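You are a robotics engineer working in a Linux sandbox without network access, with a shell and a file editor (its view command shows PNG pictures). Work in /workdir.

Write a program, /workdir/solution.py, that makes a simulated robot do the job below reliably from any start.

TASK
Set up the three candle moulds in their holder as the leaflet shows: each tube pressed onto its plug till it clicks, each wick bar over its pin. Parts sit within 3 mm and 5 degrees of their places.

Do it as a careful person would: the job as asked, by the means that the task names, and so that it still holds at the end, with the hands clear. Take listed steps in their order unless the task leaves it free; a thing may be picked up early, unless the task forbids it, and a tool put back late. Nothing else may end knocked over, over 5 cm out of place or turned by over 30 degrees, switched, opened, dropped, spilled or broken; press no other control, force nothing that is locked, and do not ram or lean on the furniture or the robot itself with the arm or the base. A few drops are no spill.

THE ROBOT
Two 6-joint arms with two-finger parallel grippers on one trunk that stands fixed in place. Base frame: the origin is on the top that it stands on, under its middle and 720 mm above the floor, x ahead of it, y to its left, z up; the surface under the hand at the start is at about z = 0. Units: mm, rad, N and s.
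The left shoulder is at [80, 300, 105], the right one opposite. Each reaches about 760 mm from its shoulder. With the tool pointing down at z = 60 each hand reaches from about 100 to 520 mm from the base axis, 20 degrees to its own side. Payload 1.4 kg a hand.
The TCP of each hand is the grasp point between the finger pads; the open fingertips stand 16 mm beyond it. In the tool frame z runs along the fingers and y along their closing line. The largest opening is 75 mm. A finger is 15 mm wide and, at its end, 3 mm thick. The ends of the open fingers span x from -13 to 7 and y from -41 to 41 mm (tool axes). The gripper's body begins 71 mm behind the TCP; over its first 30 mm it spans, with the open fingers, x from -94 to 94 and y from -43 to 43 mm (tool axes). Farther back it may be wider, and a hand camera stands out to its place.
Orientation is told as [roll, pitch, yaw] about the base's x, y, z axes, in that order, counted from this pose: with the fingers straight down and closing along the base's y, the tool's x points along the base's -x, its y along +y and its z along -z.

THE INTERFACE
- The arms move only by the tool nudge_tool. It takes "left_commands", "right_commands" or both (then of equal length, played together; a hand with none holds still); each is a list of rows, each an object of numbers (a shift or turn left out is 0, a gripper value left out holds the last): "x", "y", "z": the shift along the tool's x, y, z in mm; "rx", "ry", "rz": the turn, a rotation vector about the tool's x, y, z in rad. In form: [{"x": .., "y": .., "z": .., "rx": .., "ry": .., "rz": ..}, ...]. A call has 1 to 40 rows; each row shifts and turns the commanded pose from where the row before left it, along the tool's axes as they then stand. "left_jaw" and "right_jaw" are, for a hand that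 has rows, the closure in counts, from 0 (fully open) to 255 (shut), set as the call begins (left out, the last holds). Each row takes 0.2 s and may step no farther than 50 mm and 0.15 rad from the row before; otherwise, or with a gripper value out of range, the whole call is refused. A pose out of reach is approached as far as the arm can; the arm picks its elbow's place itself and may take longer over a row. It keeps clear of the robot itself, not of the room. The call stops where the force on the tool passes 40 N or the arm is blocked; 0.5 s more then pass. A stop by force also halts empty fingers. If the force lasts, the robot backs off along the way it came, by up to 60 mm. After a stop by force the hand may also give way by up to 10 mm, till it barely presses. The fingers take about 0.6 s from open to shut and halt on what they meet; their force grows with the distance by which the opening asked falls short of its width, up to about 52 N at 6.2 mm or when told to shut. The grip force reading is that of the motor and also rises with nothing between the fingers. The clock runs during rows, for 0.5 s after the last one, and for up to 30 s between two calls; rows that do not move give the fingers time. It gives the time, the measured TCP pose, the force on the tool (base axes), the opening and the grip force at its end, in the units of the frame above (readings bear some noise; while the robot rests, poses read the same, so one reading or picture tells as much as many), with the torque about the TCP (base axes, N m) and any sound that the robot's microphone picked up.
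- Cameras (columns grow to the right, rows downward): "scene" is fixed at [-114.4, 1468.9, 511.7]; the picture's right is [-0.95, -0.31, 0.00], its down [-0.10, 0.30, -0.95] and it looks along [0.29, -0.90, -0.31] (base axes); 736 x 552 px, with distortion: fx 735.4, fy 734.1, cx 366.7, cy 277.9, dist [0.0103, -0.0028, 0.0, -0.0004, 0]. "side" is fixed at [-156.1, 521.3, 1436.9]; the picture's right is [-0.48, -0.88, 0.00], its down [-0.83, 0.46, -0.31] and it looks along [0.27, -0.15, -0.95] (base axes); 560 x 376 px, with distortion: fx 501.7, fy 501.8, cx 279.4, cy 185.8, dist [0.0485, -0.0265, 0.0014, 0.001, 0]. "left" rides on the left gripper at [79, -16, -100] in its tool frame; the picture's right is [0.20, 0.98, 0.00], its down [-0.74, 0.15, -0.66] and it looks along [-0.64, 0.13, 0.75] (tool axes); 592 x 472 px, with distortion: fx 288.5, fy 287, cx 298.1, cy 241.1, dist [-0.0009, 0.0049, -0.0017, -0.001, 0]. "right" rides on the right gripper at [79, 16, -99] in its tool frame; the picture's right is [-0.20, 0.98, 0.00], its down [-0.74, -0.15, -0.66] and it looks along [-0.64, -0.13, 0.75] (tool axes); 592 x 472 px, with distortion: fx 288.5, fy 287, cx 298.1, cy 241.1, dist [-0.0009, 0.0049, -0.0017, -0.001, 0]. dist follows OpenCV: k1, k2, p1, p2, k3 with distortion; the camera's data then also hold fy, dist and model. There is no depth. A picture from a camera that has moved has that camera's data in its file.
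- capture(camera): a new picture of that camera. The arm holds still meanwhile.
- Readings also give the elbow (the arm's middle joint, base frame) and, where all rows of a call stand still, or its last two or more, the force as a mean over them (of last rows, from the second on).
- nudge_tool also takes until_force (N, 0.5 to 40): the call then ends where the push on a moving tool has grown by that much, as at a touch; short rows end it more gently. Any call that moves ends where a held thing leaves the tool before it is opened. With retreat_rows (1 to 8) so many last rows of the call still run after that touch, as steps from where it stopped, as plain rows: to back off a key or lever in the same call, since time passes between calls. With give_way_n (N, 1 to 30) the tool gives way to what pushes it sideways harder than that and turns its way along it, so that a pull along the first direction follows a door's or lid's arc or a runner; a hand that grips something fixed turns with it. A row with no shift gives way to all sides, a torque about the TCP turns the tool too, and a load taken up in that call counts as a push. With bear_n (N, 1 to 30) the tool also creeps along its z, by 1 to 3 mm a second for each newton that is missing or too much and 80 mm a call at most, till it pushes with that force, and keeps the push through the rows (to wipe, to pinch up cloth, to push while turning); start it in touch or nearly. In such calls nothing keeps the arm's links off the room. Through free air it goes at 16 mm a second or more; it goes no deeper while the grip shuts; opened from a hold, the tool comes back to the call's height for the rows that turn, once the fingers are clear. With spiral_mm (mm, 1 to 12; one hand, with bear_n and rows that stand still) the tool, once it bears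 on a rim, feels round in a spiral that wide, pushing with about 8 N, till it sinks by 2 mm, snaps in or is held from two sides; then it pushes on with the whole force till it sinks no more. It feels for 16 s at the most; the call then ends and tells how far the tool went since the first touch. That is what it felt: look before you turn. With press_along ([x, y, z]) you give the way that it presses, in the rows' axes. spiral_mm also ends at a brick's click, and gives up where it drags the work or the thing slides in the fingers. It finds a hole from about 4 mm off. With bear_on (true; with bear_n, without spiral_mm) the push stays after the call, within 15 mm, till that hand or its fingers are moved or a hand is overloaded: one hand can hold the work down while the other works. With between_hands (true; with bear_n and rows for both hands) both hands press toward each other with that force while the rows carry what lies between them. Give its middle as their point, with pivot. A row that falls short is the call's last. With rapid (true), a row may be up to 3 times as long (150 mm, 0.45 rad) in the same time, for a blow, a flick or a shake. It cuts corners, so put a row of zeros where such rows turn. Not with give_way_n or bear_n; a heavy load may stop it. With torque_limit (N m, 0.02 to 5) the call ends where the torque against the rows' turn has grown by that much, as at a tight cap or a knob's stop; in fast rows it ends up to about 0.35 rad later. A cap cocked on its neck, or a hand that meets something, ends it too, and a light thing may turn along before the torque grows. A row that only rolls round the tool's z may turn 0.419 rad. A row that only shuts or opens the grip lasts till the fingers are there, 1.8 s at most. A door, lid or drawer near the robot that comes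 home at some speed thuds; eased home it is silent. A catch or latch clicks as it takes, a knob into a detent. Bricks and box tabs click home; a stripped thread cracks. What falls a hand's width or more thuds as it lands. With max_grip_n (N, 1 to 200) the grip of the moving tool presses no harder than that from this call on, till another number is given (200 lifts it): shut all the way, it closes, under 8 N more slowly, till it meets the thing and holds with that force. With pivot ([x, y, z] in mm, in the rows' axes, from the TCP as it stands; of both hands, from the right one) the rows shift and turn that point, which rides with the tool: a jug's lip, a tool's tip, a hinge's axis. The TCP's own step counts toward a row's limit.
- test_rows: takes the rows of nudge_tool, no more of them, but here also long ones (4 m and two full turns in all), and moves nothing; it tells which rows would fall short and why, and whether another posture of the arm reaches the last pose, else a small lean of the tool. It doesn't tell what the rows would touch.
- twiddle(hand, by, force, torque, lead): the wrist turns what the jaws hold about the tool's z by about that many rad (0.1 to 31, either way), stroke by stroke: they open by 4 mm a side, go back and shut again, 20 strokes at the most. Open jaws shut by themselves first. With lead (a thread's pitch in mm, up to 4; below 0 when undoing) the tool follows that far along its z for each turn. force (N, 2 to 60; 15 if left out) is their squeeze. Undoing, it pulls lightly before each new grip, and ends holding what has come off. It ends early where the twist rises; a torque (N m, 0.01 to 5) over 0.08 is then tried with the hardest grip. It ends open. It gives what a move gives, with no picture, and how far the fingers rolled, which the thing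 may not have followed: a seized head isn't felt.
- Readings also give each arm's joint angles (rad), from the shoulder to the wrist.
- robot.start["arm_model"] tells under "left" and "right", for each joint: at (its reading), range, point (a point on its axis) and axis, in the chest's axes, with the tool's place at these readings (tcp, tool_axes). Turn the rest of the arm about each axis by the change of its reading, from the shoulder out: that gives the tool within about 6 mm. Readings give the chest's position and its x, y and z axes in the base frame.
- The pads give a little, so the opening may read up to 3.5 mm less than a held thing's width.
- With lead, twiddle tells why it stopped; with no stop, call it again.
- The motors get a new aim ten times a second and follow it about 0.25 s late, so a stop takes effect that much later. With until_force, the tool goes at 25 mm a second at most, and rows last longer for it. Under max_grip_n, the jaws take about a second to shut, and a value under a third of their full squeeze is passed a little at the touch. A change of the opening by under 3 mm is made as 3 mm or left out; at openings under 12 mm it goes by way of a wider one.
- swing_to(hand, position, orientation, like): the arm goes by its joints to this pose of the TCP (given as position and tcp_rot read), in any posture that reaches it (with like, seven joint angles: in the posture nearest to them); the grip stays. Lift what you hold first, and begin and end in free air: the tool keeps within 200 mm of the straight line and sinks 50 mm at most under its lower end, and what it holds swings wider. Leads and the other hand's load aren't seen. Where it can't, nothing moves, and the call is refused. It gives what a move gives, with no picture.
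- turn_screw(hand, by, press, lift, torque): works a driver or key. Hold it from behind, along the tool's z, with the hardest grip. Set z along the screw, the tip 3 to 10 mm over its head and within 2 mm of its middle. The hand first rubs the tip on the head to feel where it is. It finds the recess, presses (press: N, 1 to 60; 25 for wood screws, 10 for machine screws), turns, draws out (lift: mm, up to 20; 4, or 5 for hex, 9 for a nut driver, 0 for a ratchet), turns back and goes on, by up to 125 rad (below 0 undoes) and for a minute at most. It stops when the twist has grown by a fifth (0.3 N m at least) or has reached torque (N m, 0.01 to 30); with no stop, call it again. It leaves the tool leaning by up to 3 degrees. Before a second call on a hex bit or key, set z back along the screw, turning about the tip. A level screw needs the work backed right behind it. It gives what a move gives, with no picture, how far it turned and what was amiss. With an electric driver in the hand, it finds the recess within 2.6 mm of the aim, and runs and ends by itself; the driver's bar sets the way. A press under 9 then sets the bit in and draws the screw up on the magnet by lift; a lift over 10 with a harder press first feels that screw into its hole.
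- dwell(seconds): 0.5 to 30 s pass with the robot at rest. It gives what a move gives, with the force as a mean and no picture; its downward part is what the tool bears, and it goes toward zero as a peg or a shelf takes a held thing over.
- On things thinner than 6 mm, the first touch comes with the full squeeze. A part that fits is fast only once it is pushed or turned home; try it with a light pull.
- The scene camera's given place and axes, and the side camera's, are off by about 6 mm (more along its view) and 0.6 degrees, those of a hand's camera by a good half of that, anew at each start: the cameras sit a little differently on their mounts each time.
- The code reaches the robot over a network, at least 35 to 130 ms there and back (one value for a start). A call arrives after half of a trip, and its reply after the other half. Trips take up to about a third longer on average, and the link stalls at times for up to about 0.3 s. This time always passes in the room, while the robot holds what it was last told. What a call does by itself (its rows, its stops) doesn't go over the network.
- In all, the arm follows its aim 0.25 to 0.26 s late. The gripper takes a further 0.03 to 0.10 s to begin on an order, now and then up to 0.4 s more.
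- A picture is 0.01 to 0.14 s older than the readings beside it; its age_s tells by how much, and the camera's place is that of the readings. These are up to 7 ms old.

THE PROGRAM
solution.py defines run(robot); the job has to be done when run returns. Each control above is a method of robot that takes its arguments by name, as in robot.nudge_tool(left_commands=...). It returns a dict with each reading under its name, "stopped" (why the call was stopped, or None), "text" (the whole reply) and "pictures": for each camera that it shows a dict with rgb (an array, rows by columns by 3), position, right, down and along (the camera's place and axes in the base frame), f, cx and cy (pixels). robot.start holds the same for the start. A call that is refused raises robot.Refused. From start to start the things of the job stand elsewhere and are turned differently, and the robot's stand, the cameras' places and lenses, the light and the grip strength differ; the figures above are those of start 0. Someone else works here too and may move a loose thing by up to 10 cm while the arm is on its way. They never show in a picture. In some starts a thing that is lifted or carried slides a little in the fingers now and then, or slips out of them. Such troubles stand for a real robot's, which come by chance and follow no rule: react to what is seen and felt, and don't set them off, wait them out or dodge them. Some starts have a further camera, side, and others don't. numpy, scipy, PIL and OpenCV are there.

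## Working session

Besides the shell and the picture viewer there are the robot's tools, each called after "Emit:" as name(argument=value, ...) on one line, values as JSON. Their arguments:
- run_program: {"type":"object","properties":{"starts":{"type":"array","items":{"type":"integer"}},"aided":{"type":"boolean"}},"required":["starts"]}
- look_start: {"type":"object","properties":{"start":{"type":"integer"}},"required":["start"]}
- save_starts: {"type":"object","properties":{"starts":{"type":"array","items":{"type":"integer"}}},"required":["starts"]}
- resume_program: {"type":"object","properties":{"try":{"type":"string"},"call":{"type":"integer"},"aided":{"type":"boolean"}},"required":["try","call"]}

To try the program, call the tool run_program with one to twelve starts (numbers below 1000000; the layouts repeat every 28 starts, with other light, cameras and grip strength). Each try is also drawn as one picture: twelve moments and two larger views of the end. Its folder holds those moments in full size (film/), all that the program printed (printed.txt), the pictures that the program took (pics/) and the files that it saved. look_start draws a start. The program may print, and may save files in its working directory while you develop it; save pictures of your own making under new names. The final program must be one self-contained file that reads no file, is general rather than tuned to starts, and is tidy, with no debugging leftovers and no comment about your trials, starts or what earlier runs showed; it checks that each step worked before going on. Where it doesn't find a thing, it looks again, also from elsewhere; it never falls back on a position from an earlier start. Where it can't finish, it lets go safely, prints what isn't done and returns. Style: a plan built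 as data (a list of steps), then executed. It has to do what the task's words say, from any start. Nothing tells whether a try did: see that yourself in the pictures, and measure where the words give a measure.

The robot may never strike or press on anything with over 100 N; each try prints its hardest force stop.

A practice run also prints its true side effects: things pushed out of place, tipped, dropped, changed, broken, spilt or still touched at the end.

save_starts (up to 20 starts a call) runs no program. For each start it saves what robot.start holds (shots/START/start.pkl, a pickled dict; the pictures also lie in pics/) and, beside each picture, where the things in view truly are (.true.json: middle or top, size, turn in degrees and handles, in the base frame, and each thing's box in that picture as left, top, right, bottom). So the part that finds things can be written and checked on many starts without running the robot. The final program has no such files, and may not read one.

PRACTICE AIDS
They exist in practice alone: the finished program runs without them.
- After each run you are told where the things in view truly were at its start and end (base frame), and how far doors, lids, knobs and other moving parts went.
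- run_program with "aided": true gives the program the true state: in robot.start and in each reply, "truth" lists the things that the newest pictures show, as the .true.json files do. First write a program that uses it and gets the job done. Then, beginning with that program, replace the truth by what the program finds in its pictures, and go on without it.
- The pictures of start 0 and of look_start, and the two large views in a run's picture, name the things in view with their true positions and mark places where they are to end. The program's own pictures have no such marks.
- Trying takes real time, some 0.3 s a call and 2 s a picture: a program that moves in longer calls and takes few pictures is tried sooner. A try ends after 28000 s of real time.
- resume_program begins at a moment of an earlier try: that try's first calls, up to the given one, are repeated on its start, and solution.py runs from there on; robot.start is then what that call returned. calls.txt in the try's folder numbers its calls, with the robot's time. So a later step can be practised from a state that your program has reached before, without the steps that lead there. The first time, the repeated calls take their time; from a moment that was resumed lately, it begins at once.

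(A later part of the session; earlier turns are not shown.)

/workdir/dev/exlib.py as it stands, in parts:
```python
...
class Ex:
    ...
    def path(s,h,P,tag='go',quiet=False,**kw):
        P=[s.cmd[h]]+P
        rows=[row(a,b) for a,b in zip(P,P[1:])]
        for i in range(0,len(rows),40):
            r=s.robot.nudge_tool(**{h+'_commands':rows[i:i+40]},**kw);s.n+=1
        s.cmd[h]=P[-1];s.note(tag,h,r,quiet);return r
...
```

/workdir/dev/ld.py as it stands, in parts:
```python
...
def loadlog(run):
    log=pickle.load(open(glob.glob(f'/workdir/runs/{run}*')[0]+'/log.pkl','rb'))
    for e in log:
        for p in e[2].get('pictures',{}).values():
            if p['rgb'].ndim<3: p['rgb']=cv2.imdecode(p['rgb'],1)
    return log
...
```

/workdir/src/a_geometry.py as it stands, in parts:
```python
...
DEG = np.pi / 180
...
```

Emit:
run_program(starts=[0,1,2,3,4,5,6,7,36,9,10,11])

```text
start 0: the program ran to its end; ended at 117 s after 47 calls; force stops 0; side effects: none; picture: runs/010_start0/film.png
truly, at the start (base frame, mm): slim mould plug middle [138.0, 511.0, 84.0], turned -177.0 degrees; short wick bar middle [174.0, 145.0, 9.0], turned -10.0 degrees; middle mould plug middle [278.0, 545.0, 69.0], turned -50.0 degrees; middle wick bar middle [200.0, 301.0, 9.0], turned -161.0 degrees; stout mould plug middle [304.0, 676.0, 54.0], turned 160.0 degrees; long wick bar middle [438.0, 82.0, 9.0], turned 37.0 degrees; slim mould tube middle [203.0, 59.0, 18.0], turned 148.0 degrees; middle mould tube middle [420.0, 286.0, 23.0], turned -69.0 degrees; stout mould tube middle [402.0, -235.0, 27.0], turned -11.0 degrees; leaflet middle [615.0, 466.0, 133.0], turned -85.0 degrees
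truly, at the end (base frame, mm): slim mould plug middle [138.0, 511.0, 84.0], turned -177.0 degrees; short wick bar middle [174.0, 145.0, 9.0], turned -10.0 degrees; middle mould plug middle [278.0, 545.0, 69.0], turned -50.0 degrees; middle wick bar middle [200.0, 301.0, 9.0], turned -161.0 degrees; stout mould plug middle [304.0, 676.0, 54.0], turned 160.0 degrees; long wick bar middle [438.0, 82.0, 9.0], turned 37.0 degrees; slim mould tube middle [203.0, 59.0, 18.0], turned 148.0 degrees; middle mould tube middle [420.0, 286.0, 23.0], turned -69.0 degrees; stout mould tube middle [402.0, -235.0, 27.0], turned -11.0 degrees; leaflet middle [615.0, 466.0, 133.0], turned -85.0 degrees
left off [-0.35  0.    0.23 -0.01 -0.72 -1.66] miss [1.11 0.75 1.2  3.4  0.55 1.12] home -60
right off [-0.4   0.   -0.29 -0.63  0.1  -6.68] miss [1.95 0.4  2.83 0.83 0.95 1.01] home -60
holder [331.94 194.08   0.     0.     0.     1.57] leaflet [616.   468.     0.     0.     0.    -1.48] shots 21
table [617.42 420.1   25.  ] [ -3.35 -24.63]
[('slim plug', [136.0, 511.0]), ('middle plug', [279.0, 547.0]), ('stout plug', [306.0, 679.0]), ('slim tube', [205.0, 57.0]), ('middle tube', [417.0, 286.0]), ('stout tube', [400.0, -236.0]), ('short bar', [176.0, 145.0]), ('middle bar', [201.0, 302.0]), ('long bar', [440.0, 81.0])]
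calls 48 cpu 24

start 1: the program ran to its end; ended at 145 s after 54 calls; force stops 0; side effects: none; picture: runs/010_start1/film.png
truly, at the start (base frame, mm): slim mould plug middle [408.0, 297.0, 84.0], turned 94.0 degrees; short wick bar middle [18.0, -122.0, 9.0], turned -105.0 degrees; middle mould plug middle [591.0, 427.0, 69.0], turned -46.0 degrees; middle wick bar middle [255.0, 300.0, 9.0], turned -121.0 degrees; stout mould plug middle [422.0, -31.0, 54.0], turned -170.0 degrees; long wick bar middle [565.0, 199.0, 9.0], turned -5.0 degrees; slim mould tube middle [341.0, -164.0, 18.0], turned 156.0 degrees; middle mould tube middle [173.0, -80.0, 23.0], turned 40.0 degrees; stout mould tube middle [232.0, 149.0, 27.0], turned -152.0 degrees; leaflet middle [742.0, 40.0, 133.0], turned -129.0 degrees
truly, at the end (base frame, mm): slim mould plug middle [408.0, 297.0, 84.0], turned 94.0 degrees; short wick bar middle [18.0, -122.0, 9.0], turned -105.0 degrees; middle mould plug middle [591.0, 427.0, 69.0], turned -46.0 degrees; middle wick bar middle [255.0, 300.0, 9.0], turned -121.0 degrees; stout mould plug middle [422.0, -31.0, 54.0], turned -170.0 degrees; long wick bar middle [565.0, 199.0, 9.0], turned -5.0 degrees; slim mould tube middle [341.0, -164.0, 18.0], turned 156.0 degrees; middle mould tube middle [173.0, -80.0, 23.0], turned 40.0 degrees; stout mould tube middle [232.0, 149.0, 27.0], turned -152.0 degrees
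left off [ 0.19 -0.03 -0.28  1.91  2.37 -4.76] miss [0.85 0.99 1.05 1.32 4.56 2.13] home -40
right off [0.16 0.16 0.16 1.68 1.15 2.04] miss [3.34 2.24 2.55 1.47 4.27 5.15] home -60
holder [374.16 116.35   0.     0.     0.     0.79] leaflet [740.    40.     0.    -0.    -0.    -2.27] shots 23
table [638.13 423.97  25.  ] [-22.7  -25.24]
[('slim plug', [408.0, 298.0]), ('middle plug', [593.0, 431.0]), ('stout plug', [426.0, -31.0]), ('slim tube', None), ('middle tube', [185.0, -75.0]), ('stout tube', [237.0, 146.0]), ('short bar', [21.0, -121.0]), ('middle bar', [256.0, 299.0]), ('long bar', [567.0, 201.0])]
calls 55 cpu 27

start 2: the program ran to its end; ended at 148 s after 49 calls; force stops 0; side effects: none; picture: runs/010_start2/film.png
truly, at the start (base frame, mm): slim mould plug middle [261.0, 201.0, 84.0], turned 6.0 degrees; short wick bar middle [358.0, -44.0, 9.0], turned -113.0 degrees; middle mould plug middle [493.0, 277.0, 69.0], turned 31.0 degrees; middle wick bar middle [553.0, 525.0, 9.0], turned -178.0 degrees; stout mould plug middle [666.0, 435.0, 54.0], turned -156.0 degrees; long wick bar middle [357.0, 301.0, 9.0], turned 99.0 degrees; slim mould tube middle [102.0, 128.0, 18.0], turned -125.0 degrees; middle mould tube middle [-80.0, -126.0, 23.0], turned 10.0 degrees; stout mould tube middle [105.0, -53.0, 27.0], turned -1.0 degrees
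truly, at the end (base frame, mm): slim mould plug middle [261.0, 201.0, 84.0], turned 6.0 degrees; short wick bar middle [358.0, -44.0, 9.0], turned -113.0 degrees; middle mould plug middle [493.0, 277.0, 69.0], turned 31.0 degrees; middle wick bar middle [553.0, 525.0, 9.0], turned -178.0 degrees; stout mould plug middle [666.0, 435.0, 54.0], turned -156.0 degrees; long wick bar middle [357.0, 301.0, 9.0], turned 99.0 degrees; slim mould tube middle [102.0, 128.0, 18.0], turned -125.0 degrees; middle mould tube middle [-80.0, -126.0, 23.0], turned 10.0 degrees; stout mould tube middle [105.0, -53.0, 27.0], turned -1.0 degrees
left off [ 0.13  0.08  0.16 -1.45  0.36  4.7 ] miss [1.23 0.87 1.68 0.91 0.65 1.51] home -50
right off [ 0.53 -0.09 -0.21 -2.08  3.39 -2.18] miss [1.33 1.29 1.36 0.88 2.9  1.3 ] home -60
holder [303.31 116.37   0.     0.     0.     0.78] leaflet [644.    76.     0.    -0.    -0.    -2.62] shots 21
table [600.82 430.04  25.  ] [ 12.99 -23.45]
[('slim plug', None), ('middle plug', None), ('stout plug', None), ('slim tube', None), ('middle tube', None), ('stout tube', None), ('short bar', None), ('middle bar', None), ('long bar', None)]
Traceback (most recent call last):
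  File "solution.py", line 1335, in run
    try: body(rec)
         ~~~~^^^^^
  File "solution.py", line 1344, in body
    try: sv.begin()
         ~~~~~~~~^^
  File "solution.py", line 1226, in begin
    self.look_further(self.shots_of(*scene.arms))
    ~~~~~~~~~~~~~~~~~^^^^^^^^^^^^^^^^^^^^^^^^^^^^
  File "solution.py", line 1162, in look_further
    return self.look_from_best(*max(offers, key=lambda offer: offer[2].max()))
           ~~~~~~~~~~~~~~~~~~~^^^^^^^^^^^^^^^^^^^^^^^^^^^^^^^^^^^^^^^^^^^^^^^^
  File "solution.py", line 1090, in look_from_best
    return self.look_from(arm, joints[index])
           ~~~~~~~~~~~~~~^^^^^^^^^^^^^^^^^^^^
  File "solution.py", line 1082, in look_from
    self.scene.travel(arm, joints)
    ~~~~~~~~~~~~~~~~~^^^^^^^^^^^^^
  File "solution.py", line 907, in travel
    self.send_home(self.other(arm))
    ~~~~~~~~~~~~~~^^^^^^^^^^^^^^^^^
  File "solution.py", line 914, in send_home
    self.travel(arm, arm.home)
    ~~~~~~~~~~~^^^^^^^^^^^^^^^
  File "solution.py", line 910, in travel
    arm.follow(legs)
    ~~~~~~~~~~^^^^^^
  File "solution.py", line 777, in follow
    self.send(np.array(aims + aims[-1:]))
    ~~~~~~~~~^^^^^^^^^^^^^^^^^^^^^^^^^^^^
  File "solution.py", line 756, in send
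    raise Trouble(f'the {self.name} arm was stopped: {stopped}')
<run_path>.Trouble: the right arm was stopped: out of reach

calls 50 cpu 22

start 3: the program ran to its end; ended at 128 s after 45 calls; force stops 0; side effects: none; picture: runs/010_start3/film.png
truly, at the start (base frame, mm): slim mould plug middle [472.0, 138.0, 84.0], turned -25.0 degrees; short wick bar middle [489.0, 64.0, 9.0], turned -98.0 degrees; middle mould plug middle [691.0, -77.0, 69.0], turned -43.0 degrees; middle wick bar middle [368.0, 115.0, 9.0], turned -97.0 degrees; stout mould plug middle [481.0, -141.0, 54.0], turned 153.0 degrees; long wick bar middle [214.0, -141.0, 9.0], turned 132.0 degrees; slim mould tube middle [118.0, -138.0, 18.0], turned 118.0 degrees; middle mould tube middle [344.0, -156.0, 23.0], turned -57.0 degrees; stout mould tube middle [263.0, 180.0, 27.0], turned -104.0 degrees; leaflet middle [584.0, -352.0, 133.0], turned -175.0 degrees
truly, at the end (base frame, mm): slim mould plug middle [472.0, 138.0, 84.0], turned -25.0 degrees; short wick bar middle [489.0, 64.0, 9.0], turned -98.0 degrees; middle mould plug middle [691.0, -77.0, 69.0], turned -43.0 degrees; middle wick bar middle [368.0, 115.0, 9.0], turned -97.0 degrees; stout mould plug middle [481.0, -141.0, 54.0], turned 153.0 degrees; long wick bar middle [214.0, -141.0, 9.0], turned 132.0 degrees; slim mould tube middle [118.0, -138.0, 18.0], turned 118.0 degrees; middle mould tube middle [344.0, -156.0, 23.0], turned -57.0 degrees; stout mould tube middle [263.0, 180.0, 27.0], turned -104.0 degrees; leaflet middle [584.0, -352.0, 133.0], turned -175.0 degrees
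left off [ 0.43 -0.18 -0.2   0.42  2.1  -0.01] miss [1.08 1.38 1.71 7.05 1.93 1.01] home -60
right off [ 0.55  0.18  0.05 -4.36  1.77  0.52] miss [1.95 1.29 1.15 0.82 1.63 1.51] home -20
holder [396.23 -31.06   0.     0.     0.    -0.  ] leaflet [ 576.   -348.      0.     -0.     -0.     -3.05] shots 19
table [600.   418.03  25.  ] [ -0.25 -18.98]
[('slim plug', None), ('middle plug', None), ('stout plug', None), ('slim tube', None), ('middle tube', None), ('stout tube', None), ('short bar', None), ('middle bar', None), ('long bar', None)]
Traceback (most recent call last):
  File "solution.py", line 1335, in run
    try: body(rec)
         ~~~~^^^^^
  File "solution.py", line 1344, in body
    try: sv.begin()
         ~~~~~~~~^^
  File "solution.py", line 1226, in begin
    self.look_further(self.shots_of(*scene.arms))
    ~~~~~~~~~~~~~~~~~^^^^^^^^^^^^^^^^^^^^^^^^^^^^
  File "solution.py", line 1162, in look_further
    return self.look_from_best(*max(offers, key=lambda offer: offer[2].max()))
           ~~~~~~~~~~~~~~~~~~~^^^^^^^^^^^^^^^^^^^^^^^^^^^^^^^^^^^^^^^^^^^^^^^^
  File "solution.py", line 1090, in look_from_best
    return self.look_from(arm, joints[index])
           ~~~~~~~~~~~~~~^^^^^^^^^^^^^^^^^^^^
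  File "solution.py", line 1082, in look_from
    self.scene.travel(arm, joints)
    ~~~~~~~~~~~~~~~~~^^^^^^^^^^^^^
  File "solution.py", line 907, in travel
    self.send_home(self.other(arm))
    ~~~~~~~~~~~~~~^^^^^^^^^^^^^^^^^
  File "solution.py", line 914, in send_home
    self.travel(arm, arm.home)
    ~~~~~~~~~~~^^^^^^^^^^^^^^^
  File "solution.py", line 910, in travel
    arm.follow(legs)
    ~~~~~~~~~~^^^^^^
  File "solution.py", line 777, in follow
    self.send(np.array(aims + aims[-1:]))
    ~~~~~~~~~^^^^^^^^^^^^^^^^^^^^^^^^^^^^
  File "solution.py", line 756, in send
    raise Trouble(f'the {self.name} arm was stopped: {stopped}')
<run_path>.Trouble: the right arm was stopped: out of reach

calls 46 cpu 19

start 4: the program ran to its end; ended at 126 s after 47 calls; force stops 0; side effects: none; picture: runs/010_start4/film.png
truly, at the start (base frame, mm): slim mould plug middle [522.0, 232.0, 84.0], turned -51.0 degrees; short wick bar middle [85.0, 123.0, 9.0], turned -15.0 degrees; middle mould plug middle [692.0, 373.0, 69.0], turned 131.0 degrees; middle wick bar middle [142.0, 199.0, 9.0], turned 67.0 degrees; stout mould plug middle [605.0, 326.0, 54.0], turned 175.0 degrees; long wick bar middle [267.0, 235.0, 9.0], turned -161.0 degrees; slim mould tube middle [399.0, 119.0, 18.0], turned -138.0 degrees; middle mould tube middle [292.0, -6.0, 23.0], turned 150.0 degrees; stout mould tube middle [188.0, -89.0, 27.0], turned -7.0 degrees; leaflet middle [703.0, 111.0, 133.0], turned -126.0 degrees
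truly, at the end (base frame, mm): slim mould plug middle [522.0, 232.0, 84.0], turned -51.0 degrees; short wick bar middle [85.0, 123.0, 9.0], turned -15.0 degrees; middle mould plug middle [692.0, 373.0, 69.0], turned 131.0 degrees; middle wick bar middle [142.0, 199.0, 9.0], turned 67.0 degrees; stout mould plug middle [605.0, 326.0, 54.0], turned 175.0 degrees; long wick bar middle [267.0, 235.0, 9.0], turned -161.0 degrees; slim mould tube middle [399.0, 119.0, 18.0], turned -138.0 degrees; middle mould tube middle [292.0, -6.0, 23.0], turned 150.0 degrees; stout mould tube middle [188.0, -89.0, 27.0], turned -7.0 degrees
left off [ 0.43 -0.37 -0.42  2.94  1.8   0.67] miss [1.62 0.98 1.   1.52 1.22 0.59] home -50
right off [ 0.21  0.47 -0.59 -0.64  0.61 -1.13] miss [2.25 1.68 5.59 0.8  1.41 1.21] home -60
holder [372.65 187.78   0.     0.     0.     0.79] leaflet [700.   108.     0.    -0.    -0.    -2.18] shots 21
table [615.74 423.93  25.  ] [ -5.2  -29.29]
[('slim plug', [524.0, 233.0]), ('middle plug', None), ('stout plug', [605.0, 329.0]), ('slim tube', [400.0, 120.0]), ('middle tube', [293.0, -6.0]), ('stout tube', [187.0, -91.0]), ('short bar', [86.0, 124.0]), ('middle bar', [142.0, 199.0]), ('long bar', [269.0, 235.0])]
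calls 48 cpu 25

start 5: the program ran to its end; ended at 65 s after 29 calls; force stops 0; side effects: none; picture: runs/010_start5/film.png
truly, at the start (base frame, mm): slim mould plug middle [595.0, 169.0, 84.0], turned 71.0 degrees; short wick bar middle [107.0, -109.0, 9.0], turned -155.0 degrees; middle mould plug middle [701.0, 258.0, 69.0], turned -24.0 degrees; middle wick bar middle [445.0, 473.0, 9.0], turned -122.0 degrees; stout mould plug middle [336.0, 253.0, 54.0], turned -159.0 degrees; long wick bar middle [393.0, 23.0, 9.0], turned -13.0 degrees; slim mould tube middle [185.0, 27.0, 18.0], turned 2.0 degrees; middle mould tube middle [222.0, -118.0, 23.0], turned -160.0 degrees; stout mould tube middle [322.0, -62.0, 27.0], turned -43.0 degrees; leaflet middle [672.0, -8.0, 133.0], turned -141.0 degrees
truly, at the end (base frame, mm): slim mould plug middle [595.0, 169.0, 84.0], turned 71.0 degrees; short wick bar middle [107.0, -109.0, 9.0], turned -155.0 degrees; middle mould plug middle [701.0, 258.0, 69.0], turned -24.0 degrees; middle wick bar middle [445.0, 473.0, 9.0], turned -122.0 degrees; stout mould plug middle [336.0, 253.0, 54.0], turned -159.0 degrees; long wick bar middle [393.0, 23.0, 9.0], turned -13.0 degrees; slim mould tube middle [185.0, 27.0, 18.0], turned 2.0 degrees; middle mould tube middle [222.0, -118.0, 23.0], turned -160.0 degrees; stout mould tube middle [322.0, -62.0, 27.0], turned -43.0 degrees
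left off [-0.12 -0.49 -0.07 -6.67 -0.05 -1.12] miss [3.29 1.58 1.81 2.81 1.57 1.93] home -60
right off [ 0.01 -0.06  0.02  0.46 -1.4   2.66] miss [1.12 2.18] home -60
holder [407.36 152.26   0.     0.     0.     0.79] leaflet [676.     4.     0.    -0.    -0.    -2.44] shots 13
table [589.64 524.57  25.  ] [ 51.76 -49.52]
[('slim plug', None), ('middle plug', None), ('stout plug', None), ('slim tube', None), ('middle tube', None), ('stout tube', None), ('short bar', None), ('middle bar', None), ('long bar', None)]
Traceback (most recent call last):
  File "solution.py", line 1335, in run
    try: body(rec)
         ~~~~^^^^^
  File "solution.py", line 1344, in body
    try: sv.begin()
         ~~~~~~~~^^
  File "solution.py", line 1223, in begin
    self.study_holder(arm)
    ~~~~~~~~~~~~~~~~~^^^^^
  File "solution.py", line 1140, in study_holder
    calibration.sight_holder(self.look_from_best(arm, joints, seen ** 4 * novelty))
                             ~~~~~~~~~~~~~~~~~~~^^^^^^^^^^^^^^^^^^^^^^^^^^^^^^^^^^
  File "solution.py", line 1090, in look_from_best
    return self.look_from(arm, joints[index])
           ~~~~~~~~~~~~~~^^^^^^^^^^^^^^^^^^^^
  File "solution.py", line 1082, in look_from
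    self.scene.travel(arm, joints)
    ~~~~~~~~~~~~~~~~~^^^^^^^^^^^^^
  File "solution.py", line 907, in travel
    self.send_home(self.other(arm))
    ~~~~~~~~~~~~~~^^^^^^^^^^^^^^^^^
  File "solution.py", line 914, in send_home
    self.travel(arm, arm.home)
    ~~~~~~~~~~~^^^^^^^^^^^^^^^
  File "solution.py", line 910, in travel
    arm.follow(legs)
    ~~~~~~~~~~^^^^^^
  File "solution.py", line 777, in follow
    self.send(np.array(aims + aims[-1:]))
    ~~~~~~~~~^^^^^^^^^^^^^^^^^^^^^^^^^^^^
  File "solution.py", line 756, in send
    raise Trouble(f'the {self.name} arm was stopped: {stopped}')
<run_path>.Trouble: the left arm was stopped: out of reach

calls 30 cpu 11

start 6: the program ran to its end; ended at 141 s after 52 calls; force stops 0; side effects: none; picture: runs/010_start6/film.png
truly, at the start (base frame, mm): slim mould plug middle [234.0, 207.0, 84.0], turned 12.0 degrees; short wick bar middle [351.0, -494.0, 9.0], turned -108.0 degrees; middle mould plug middle [183.0, 123.0, 69.0], turned -69.0 degrees; middle wick bar middle [178.0, -427.0, 9.0], turned -70.0 degrees; stout mould plug middle [412.0, -123.0, 54.0], turned -124.0 degrees; long wick bar middle [271.0, -21.0, 9.0], turned -73.0 degrees; slim mould tube middle [415.0, -297.0, 18.0], turned 58.0 degrees; middle mould tube middle [189.0, -269.0, 23.0], turned -118.0 degrees; stout mould tube middle [222.0, -654.0, 27.0], turned -106.0 degrees; leaflet middle [593.0, -114.0, 133.0], turned -91.0 degrees
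truly, at the end (base frame, mm): slim mould plug middle [234.0, 207.0, 84.0], turned 12.0 degrees; short wick bar middle [351.0, -494.0, 9.0], turned -108.0 degrees; middle mould plug middle [183.0, 123.0, 69.0], turned -69.0 degrees; middle wick bar middle [178.0, -427.0, 9.0], turned -70.0 degrees; stout mould plug middle [412.0, -123.0, 54.0], turned -124.0 degrees; long wick bar middle [271.0, -21.0, 9.0], turned -73.0 degrees; slim mould tube middle [415.0, -297.0, 18.0], turned 58.0 degrees; middle mould tube middle [189.0, -269.0, 23.0], turned -118.0 degrees; stout mould tube middle [222.0, -654.0, 27.0], turned -106.0 degrees; flower block middle [225.0, 835.0, 9.0], turned -90.0 degrees
left off [ 0.06 -0.03 -0.69 -1.13 -0.03 -2.47] miss [1.39 1.1  2.1  1.25 1.34 1.2 ] home -60
right off [ 0.33 -0.09 -0.77  3.09  0.53 -5.55] miss [1.21 1.71 2.57 2.13 3.06 6.32] home -60
holder [ 280.75 -254.38    0.      0.      0.      1.57] leaflet [ 588.   -112.      0.     -0.     -0.     -1.57] shots 23
table [616.07 421.97  25.  ] [ -5.37 -21.09]
[('slim plug', [232.0, 211.0]), ('middle plug', [181.0, 126.0]), ('stout plug', [411.0, -123.0]), ('slim tube', [412.0, -298.0]), ('middle tube', [189.0, -267.0]), ('stout tube', [222.0, -656.0]), ('short bar', [352.0, -494.0]), ('middle bar', [179.0, -428.0]), ('long bar', [271.0, -18.0])]
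calls 53 cpu 28

start 7: the program ran to its end; ended at 166 s after 57 calls; force stops 0; side effects: none; picture: runs/010_start7/film.png
truly, at the start (base frame, mm): slim mould plug middle [503.0, 221.0, 84.0], turned 140.0 degrees; short wick bar middle [68.0, 92.0, 9.0], turned -124.0 degrees; middle mould plug middle [251.0, 362.0, 69.0], turned -16.0 degrees; middle wick bar middle [389.0, 88.0, 9.0], turned -97.0 degrees; stout mould plug middle [537.0, 295.0, 54.0], turned 136.0 degrees; long wick bar middle [421.0, 160.0, 9.0], turned 165.0 degrees; slim mould tube middle [125.0, 203.0, 18.0], turned 63.0 degrees; middle mould tube middle [75.0, -98.0, 23.0], turned -3.0 degrees; stout mould tube middle [226.0, 5.0, 28.0], turned -62.0 degrees; leaflet middle [587.0, 41.0, 133.0], turned -136.0 degrees
truly, at the end (base frame, mm): slim mould plug middle [503.0, 221.0, 84.0], turned 140.0 degrees; short wick bar middle [68.0, 92.0, 9.0], turned -124.0 degrees; middle mould plug middle [251.0, 362.0, 69.0], turned -16.0 degrees; middle wick bar middle [389.0, 88.0, 9.0], turned -97.0 degrees; stout mould plug middle [537.0, 295.0, 54.0], turned 136.0 degrees; long wick bar middle [421.0, 160.0, 9.0], turned 165.0 degrees; slim mould tube middle [125.0, 203.0, 18.0], turned 63.0 degrees; middle mould tube middle [75.0, -98.0, 23.0], turned -3.0 degrees; stout mould tube middle [226.0, 5.0, 28.0], turned -62.0 degrees; leaflet middle [587.0, 41.0, 133.0], turned -136.0 degrees
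left off [-0.44  0.05  0.15  2.74 -1.68 -0.32] miss [1.28 0.85 1.65 3.41 1.97 1.41] home -60
right off [ 0.14 -0.   -0.15  0.25  1.28 -0.24] miss [0.88 1.34 1.07 0.63 0.62 0.99] home -10
holder [267.27 153.5    0.     0.     0.     0.78] leaflet [576.    40.     0.    -0.    -0.    -2.36] shots 25
table [614.87 424.13  25.  ] [ -5.11 -28.82]
[('slim plug', [505.0, 221.0]), ('middle plug', [253.0, 366.0]), ('stout plug', [536.0, 296.0]), ('slim tube', [127.0, 205.0]), ('middle tube', [68.0, -103.0]), ('stout tube', [226.0, 6.0]), ('short bar', [68.0, 94.0]), ('middle bar', [391.0, 89.0]), ('long bar', [421.0, 161.0])]
calls 58 cpu 28

start 36: the program ran to its end; ended at 69 s after 31 calls; force stops 0; side effects: none; picture: runs/010_start36/film.png
truly, at the start (base frame, mm): slim mould plug middle [757.0, -38.0, 84.0], turned -39.0 degrees; short wick bar middle [364.0, -180.0, 9.0], turned -110.0 degrees; middle mould plug middle [487.0, 145.0, 69.0], turned 54.0 degrees; middle wick bar middle [166.0, 40.0, 9.0], turned 25.0 degrees; stout mould plug middle [633.0, 120.0, 54.0], turned 53.0 degrees; long wick bar middle [31.0, -152.0, 9.0], turned -98.0 degrees; slim mould tube middle [114.0, -79.0, 18.0], turned -90.0 degrees; middle mould tube middle [-72.0, -116.0, 23.0], turned 107.0 degrees; stout mould tube middle [227.0, -142.0, 27.0], turned 12.0 degrees; leaflet middle [628.0, -276.0, 133.0], turned 169.0 degrees
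truly, at the end (base frame, mm): slim mould plug middle [757.0, -38.0, 84.0], turned -39.0 degrees; short wick bar middle [364.0, -180.0, 9.0], turned -110.0 degrees; middle mould plug middle [487.0, 145.0, 69.0], turned 54.0 degrees; middle wick bar middle [166.0, 40.0, 9.0], turned 25.0 degrees; stout mould plug middle [633.0, 120.0, 54.0], turned 53.0 degrees; long wick bar middle [31.0, -152.0, 9.0], turned -98.0 degrees; slim mould tube middle [114.0, -79.0, 18.0], turned -90.0 degrees; middle mould tube middle [-72.0, -116.0, 23.0], turned 107.0 degrees; stout mould tube middle [227.0, -142.0, 27.0], turned 12.0 degrees; leaflet middle [628.0, -276.0, 133.0], turned 169.0 degrees
left off [ 0.76  0.   -0.79 -6.77  1.35  0.66] miss [1.94 1.85 2.09 1.17 3.71 1.7 ] home -10
right off [-0.01 -0.33  0.09  3.09 -0.02 -3.21] miss [1.4  1.25] home -20
holder [295.14 -32.09   0.     0.     0.     0.  ] leaflet [ 628.   -272.      0.      0.      0.      2.88] shots 14
table [627.34 436.87  25.  ] [-10.23   1.97]
[('slim plug', None), ('middle plug', None), ('stout plug', None), ('slim tube', None), ('middle tube', None), ('stout tube', None), ('short bar', None), ('middle bar', None), ('long bar', None)]
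Traceback (most recent call last):
  File "solution.py", line 1335, in run
    try: body(rec)
         ~~~~^^^^^
  File "solution.py", line 1344, in body
    try: sv.begin()
         ~~~~~~~~^^
  File "solution.py", line 1223, in begin
    self.study_holder(arm)
    ~~~~~~~~~~~~~~~~~^^^^^
  File "solution.py", line 1140, in study_holder
    calibration.sight_holder(self.look_from_best(arm, joints, seen ** 4 * novelty))
                             ~~~~~~~~~~~~~~~~~~~^^^^^^^^^^^^^^^^^^^^^^^^^^^^^^^^^^
  File "solution.py", line 1090, in look_from_best
    return self.look_from(arm, joints[index])
           ~~~~~~~~~~~~~~^^^^^^^^^^^^^^^^^^^^
  File "solution.py", line 1082, in look_from
    self.scene.travel(arm, joints)
    ~~~~~~~~~~~~~~~~~^^^^^^^^^^^^^
  File "solution.py", line 907, in travel
    self.send_home(self.other(arm))
    ~~~~~~~~~~~~~~^^^^^^^^^^^^^^^^^
  File "solution.py", line 914, in send_home
    self.travel(arm, arm.home)
    ~~~~~~~~~~~^^^^^^^^^^^^^^^
  File "solution.py", line 910, in travel
    arm.follow(legs)
    ~~~~~~~~~~^^^^^^
  File "solution.py", line 777, in follow
    self.send(np.array(aims + aims[-1:]))
    ~~~~~~~~~^^^^^^^^^^^^^^^^^^^^^^^^^^^^
  File "solution.py", line 756, in send
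    raise Trouble(f'the {self.name} arm was stopped: {stopped}')
<run_path>.Trouble: the left arm was stopped: out of reach

calls 32 cpu 12

start 9: the program ran to its end; ended at 135 s after 48 calls; force stops 0; side effects: none; picture: runs/010_start9/film.png
truly, at the start (base frame, mm): slim mould plug middle [510.0, 301.0, 84.0], turned -17.0 degrees; short wick bar middle [555.0, 111.0, 9.0], turned 164.0 degrees; middle mould plug middle [770.0, 410.0, 69.0], turned -9.0 degrees; middle wick bar middle [391.0, 54.0, 9.0], turned 40.0 degrees; stout mould plug middle [368.0, 299.0, 54.0], turned 151.0 degrees; long wick bar middle [265.0, 166.0, 9.0], turned -78.0 degrees; slim mould tube middle [155.0, 110.0, 18.0], turned -89.0 degrees; middle mould tube middle [465.0, 59.0, 23.0], turned -132.0 degrees; stout mould tube middle [143.0, -165.0, 27.0], turned -41.0 degrees; leaflet middle [671.0, -48.0, 133.0], turned -138.0 degrees
truly, at the end (base frame, mm): slim mould plug middle [510.0, 301.0, 84.0], turned -17.0 degrees; short wick bar middle [555.0, 111.0, 9.0], turned 164.0 degrees; middle mould plug middle [770.0, 410.0, 69.0], turned -9.0 degrees; middle wick bar middle [391.0, 54.0, 9.0], turned 40.0 degrees; stout mould plug middle [368.0, 299.0, 54.0], turned 151.0 degrees; long wick bar middle [265.0, 166.0, 9.0], turned -78.0 degrees; slim mould tube middle [155.0, 110.0, 18.0], turned -89.0 degrees; middle mould tube middle [465.0, 59.0, 23.0], turned -132.0 degrees; stout mould tube middle [143.0, -165.0, 27.0], turned -41.0 degrees
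left off [-0.78 -0.34 -0.39 -1.42 -2.43  0.44] miss [1.58 0.9  1.58 1.19 1.29 1.14] home -40
right off [ 0.46 -0.11 -0.11  0.24  1.78 -0.21] miss [0.73 3.2  2.18 1.75 2.28 2.78] home -60
holder [371.62 117.81   0.     0.     0.     0.79] leaflet [664.   -44.     0.    -0.    -0.    -2.36] shots 21
table [615.2  424.71  25.  ] [ -4.67 -28.28]
[('slim plug', [510.0, 303.0]), ('middle plug', [769.0, 413.0]), ('stout plug', [367.0, 300.0]), ('slim tube', [155.0, 124.0]), ('middle tube', [464.0, 61.0]), ('stout tube', [144.0, -161.0]), ('short bar', [555.0, 113.0]), ('middle bar', [391.0, 57.0]), ('long bar', [265.0, 168.0])]
calls 49 cpu 25

start 10: the program ran to its end; ended at 127 s after 47 calls; force stops 0; side effects: none; picture: runs/010_start10/film.png
truly, at the start (base frame, mm): slim mould plug middle [239.0, 341.0, 84.0], turned -170.0 degrees; short wick bar middle [291.0, 2.0, 9.0], turned -61.0 degrees; middle mould plug middle [285.0, 574.0, 69.0], turned 113.0 degrees; middle wick bar middle [465.0, 241.0, 9.0], turned -33.0 degrees; stout mould plug middle [292.0, 459.0, 54.0], turned -174.0 degrees; long wick bar middle [152.0, 415.0, 9.0], turned 120.0 degrees; slim mould tube middle [460.0, 39.0, 18.0], turned -138.0 degrees; middle mould tube middle [196.0, 159.0, 23.0], turned -165.0 degrees; stout mould tube middle [199.0, -190.0, 27.0], turned 129.0 degrees
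truly, at the end (base frame, mm): slim mould plug middle [239.0, 341.0, 84.0], turned -170.0 degrees; short wick bar middle [291.0, 2.0, 9.0], turned -61.0 degrees; middle mould plug middle [285.0, 574.0, 69.0], turned 113.0 degrees; middle wick bar middle [465.0, 241.0, 9.0], turned -33.0 degrees; stout mould plug middle [292.0, 459.0, 54.0], turned -174.0 degrees; long wick bar middle [152.0, 415.0, 9.0], turned 120.0 degrees; slim mould tube middle [460.0, 39.0, 18.0], turned -138.0 degrees; middle mould tube middle [196.0, 159.0, 23.0], turned -165.0 degrees; stout mould tube middle [199.0, -190.0, 27.0], turned 129.0 degrees
left off [-0.46 -0.04  0.1   0.06 -0.15 -3.94] miss [1.4  0.91 1.18 3.1  0.34 1.21] home -60
right off [-0.15  0.19  0.13  2.11  0.48 -2.28] miss [1.52 0.76 1.55 1.03 1.15 1.64] home -60
holder [332.68 195.56   0.     0.     0.     1.57] leaflet [648.   276.     0.    -0.    -0.    -1.57] shots 21
table [619.58 420.7   25.  ] [ -3.44 -23.39]
[('slim plug', [242.0, 342.0]), ('middle plug', [286.0, 576.0]), ('stout plug', [294.0, 462.0]), ('slim tube', [469.0, 45.0]), ('middle tube', [203.0, 161.0]), ('stout tube', [199.0, -192.0]), ('short bar', [294.0, 2.0]), ('middle bar', [469.0, 241.0]), ('long bar', [151.0, 417.0])]
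calls 48 cpu 24

start 11: the program ran to its end; ended at 128 s after 48 calls; force stops 0; side effects: none; picture: runs/010_start11/film.png
truly, at the start (base frame, mm): slim mould plug middle [558.0, 224.0, 84.0], turned -38.0 degrees; short wick bar middle [102.0, -109.0, 9.0], turned 75.0 degrees; middle mould plug middle [581.0, 484.0, 69.0], turned -102.0 degrees; middle wick bar middle [292.0, 164.0, 9.0], turned -67.0 degrees; stout mould plug middle [678.0, 335.0, 54.0], turned 130.0 degrees; long wick bar middle [445.0, 386.0, 9.0], turned 167.0 degrees; slim mould tube middle [268.0, -164.0, 18.0], turned 139.0 degrees; middle mould tube middle [86.0, 113.0, 23.0], turned -142.0 degrees; stout mould tube middle [384.0, -35.0, 27.0], turned 135.0 degrees; leaflet middle [745.0, 26.0, 133.0], turned -138.0 degrees
truly, at the end (base frame, mm): slim mould plug middle [558.0, 224.0, 84.0], turned -38.0 degrees; short wick bar middle [102.0, -109.0, 9.0], turned 75.0 degrees; middle mould plug middle [581.0, 484.0, 69.0], turned -102.0 degrees; middle wick bar middle [292.0, 164.0, 9.0], turned -67.0 degrees; stout mould plug middle [678.0, 335.0, 54.0], turned 130.0 degrees; long wick bar middle [445.0, 386.0, 9.0], turned 167.0 degrees; slim mould tube middle [268.0, -164.0, 18.0], turned 139.0 degrees; middle mould tube middle [86.0, 113.0, 23.0], turned -142.0 degrees; stout mould tube middle [384.0, -35.0, 27.0], turned 135.0 degrees
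left off [-0.35 -0.15 -0.32 -1.25 -1.83 -0.44] miss [1.11 0.6  1.12 1.23 0.9  0.71] home -40
right off [ 0.44 -0.28 -0.33  1.84  2.54  1.07] miss [0.46 2.73 1.23 1.07 0.66 0.61] home -60
holder [372.32 118.2    0.     0.     0.     0.78] leaflet [736.    28.     0.    -0.    -0.    -2.44] shots 22
table [610.39 424.64  25.  ] [ -4.32 -29.52]
[('slim plug', [560.0, 223.0]), ('middle plug', [584.0, 484.0]), ('stout plug', [680.0, 336.0]), ('slim tube', [260.0, -152.0]), ('middle tube', [87.0, 116.0]), ('stout tube', [384.0, -32.0]), ('short bar', [103.0, -109.0]), ('middle bar', [292.0, 165.0]), ('long bar', [446.0, 388.0])]
calls 49 cpu 26
```

```bash
cd /workdir; python3 - <<'E'
import sys; sys.path.insert(0,'dev')
from ld import *
import re
for run in ['010_start2','010_start3','010_start5','010_start36']:
    log=loadlog(run)
    n,k,r=log[-1]
    print(run,re.findall(r'.*out of reach.*',r['text']),[ (kk,len(v)) for kk,v in k.items()])
    nm=list(k)[0].split('_')[0]
    print(np.array(r[nm+'_joint angles'])/DEG)
    prev=[e for e in log[:-1] if e[0]=='nudge_tool'][-1][2]
    print(np.array(prev[nm+'_joint angles'])/DEG)
    print(np.array([[row[a] for a in ('x','y','z','rx','ry','rz')] for row in list(k.values())[0]])[-4:])
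E
```

```text
010_start2 ['right hand out of reach, approached as far as the arm can: row 2 (row 2: joint 4 at its end (1 is at the shoulder); short by 5.0 mm and 0.052 rad)'] [('right_commands', 5)]
[-55.41 -20.4    0.    91.39  87.72  85.77  -1.6 ]
[-51.11 -20.28   0.    91.39  87.72  85.43  -6.07]
[[ 0.52 -8.64 -0.23  0.02  0.    0.1 ]
 [-0.04 -7.35 -0.12  0.02  0.    0.08]
 [-0.17 -2.59 -0.01  0.01  0.    0.03]
 [-0.   -0.   -0.   -0.    0.    0.  ]]
010_start3 ['left hand out of reach, approached as far as the arm can: row 16 (row 16: joint 4 at its end (1 is at the shoulder); short by 3.0 mm and 0.017 rad)'] [('left_commands', 19)]
[ -5.61 -22.57   0.    96.6   87.38  89.09   9.63]
[ 48.82 -43.89   0.   136.59  30.08  85.6  110.7 ]
[[ 1.35 20.27 -9.7  -0.04  0.04  0.07]
 [ 3.73 16.89 -8.57 -0.03  0.04  0.06]
 [ 2.01  5.79 -3.02 -0.01  0.02  0.02]
 [ 0.    0.    0.    0.    0.   -0.  ]]
010_start5 ['left hand out of reach, approached as far as the arm can: row 26 (row 26: joint 4 at its end (1 is at the shoulder); short by 7.0 mm and 0.07 rad)'] [('left_commands', 30)]
[-53.4  -19.71   0.    93.51  87.38  88.58  -8.42]
[ -3.5  -21.31   0.   112.59  42.23  73.91 -95.63]
[[ 6.04  4.56 -4.22 -0.02  0.02 -0.1 ]
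 [ 4.8   4.06 -3.47 -0.02  0.02 -0.08]
 [ 1.59  1.51 -1.19 -0.01  0.01 -0.03]
 [ 0.    0.   -0.   -0.    0.   -0.  ]]
010_start36 ['left hand out of reach, approached as far as the arm can: row 16 (row 16: joint 4 at its end (1 is at the shoulder); short by 3.0 mm and 0.017 rad)'] [('left_commands', 19)]
[ -5.61 -22.57   0.    96.6   87.38  89.09   9.63]
[ 48.82 -43.89   0.   136.59  30.08  85.6  110.7 ]
[[ 1.35 20.27 -9.7  -0.04  0.04  0.07]
 [ 3.73 16.89 -8.57 -0.03  0.04  0.06]
 [ 2.01  5.79 -3.02 -0.01  0.02  0.02]
 [ 0.    0.    0.    0.    0.   -0.  ]]
```

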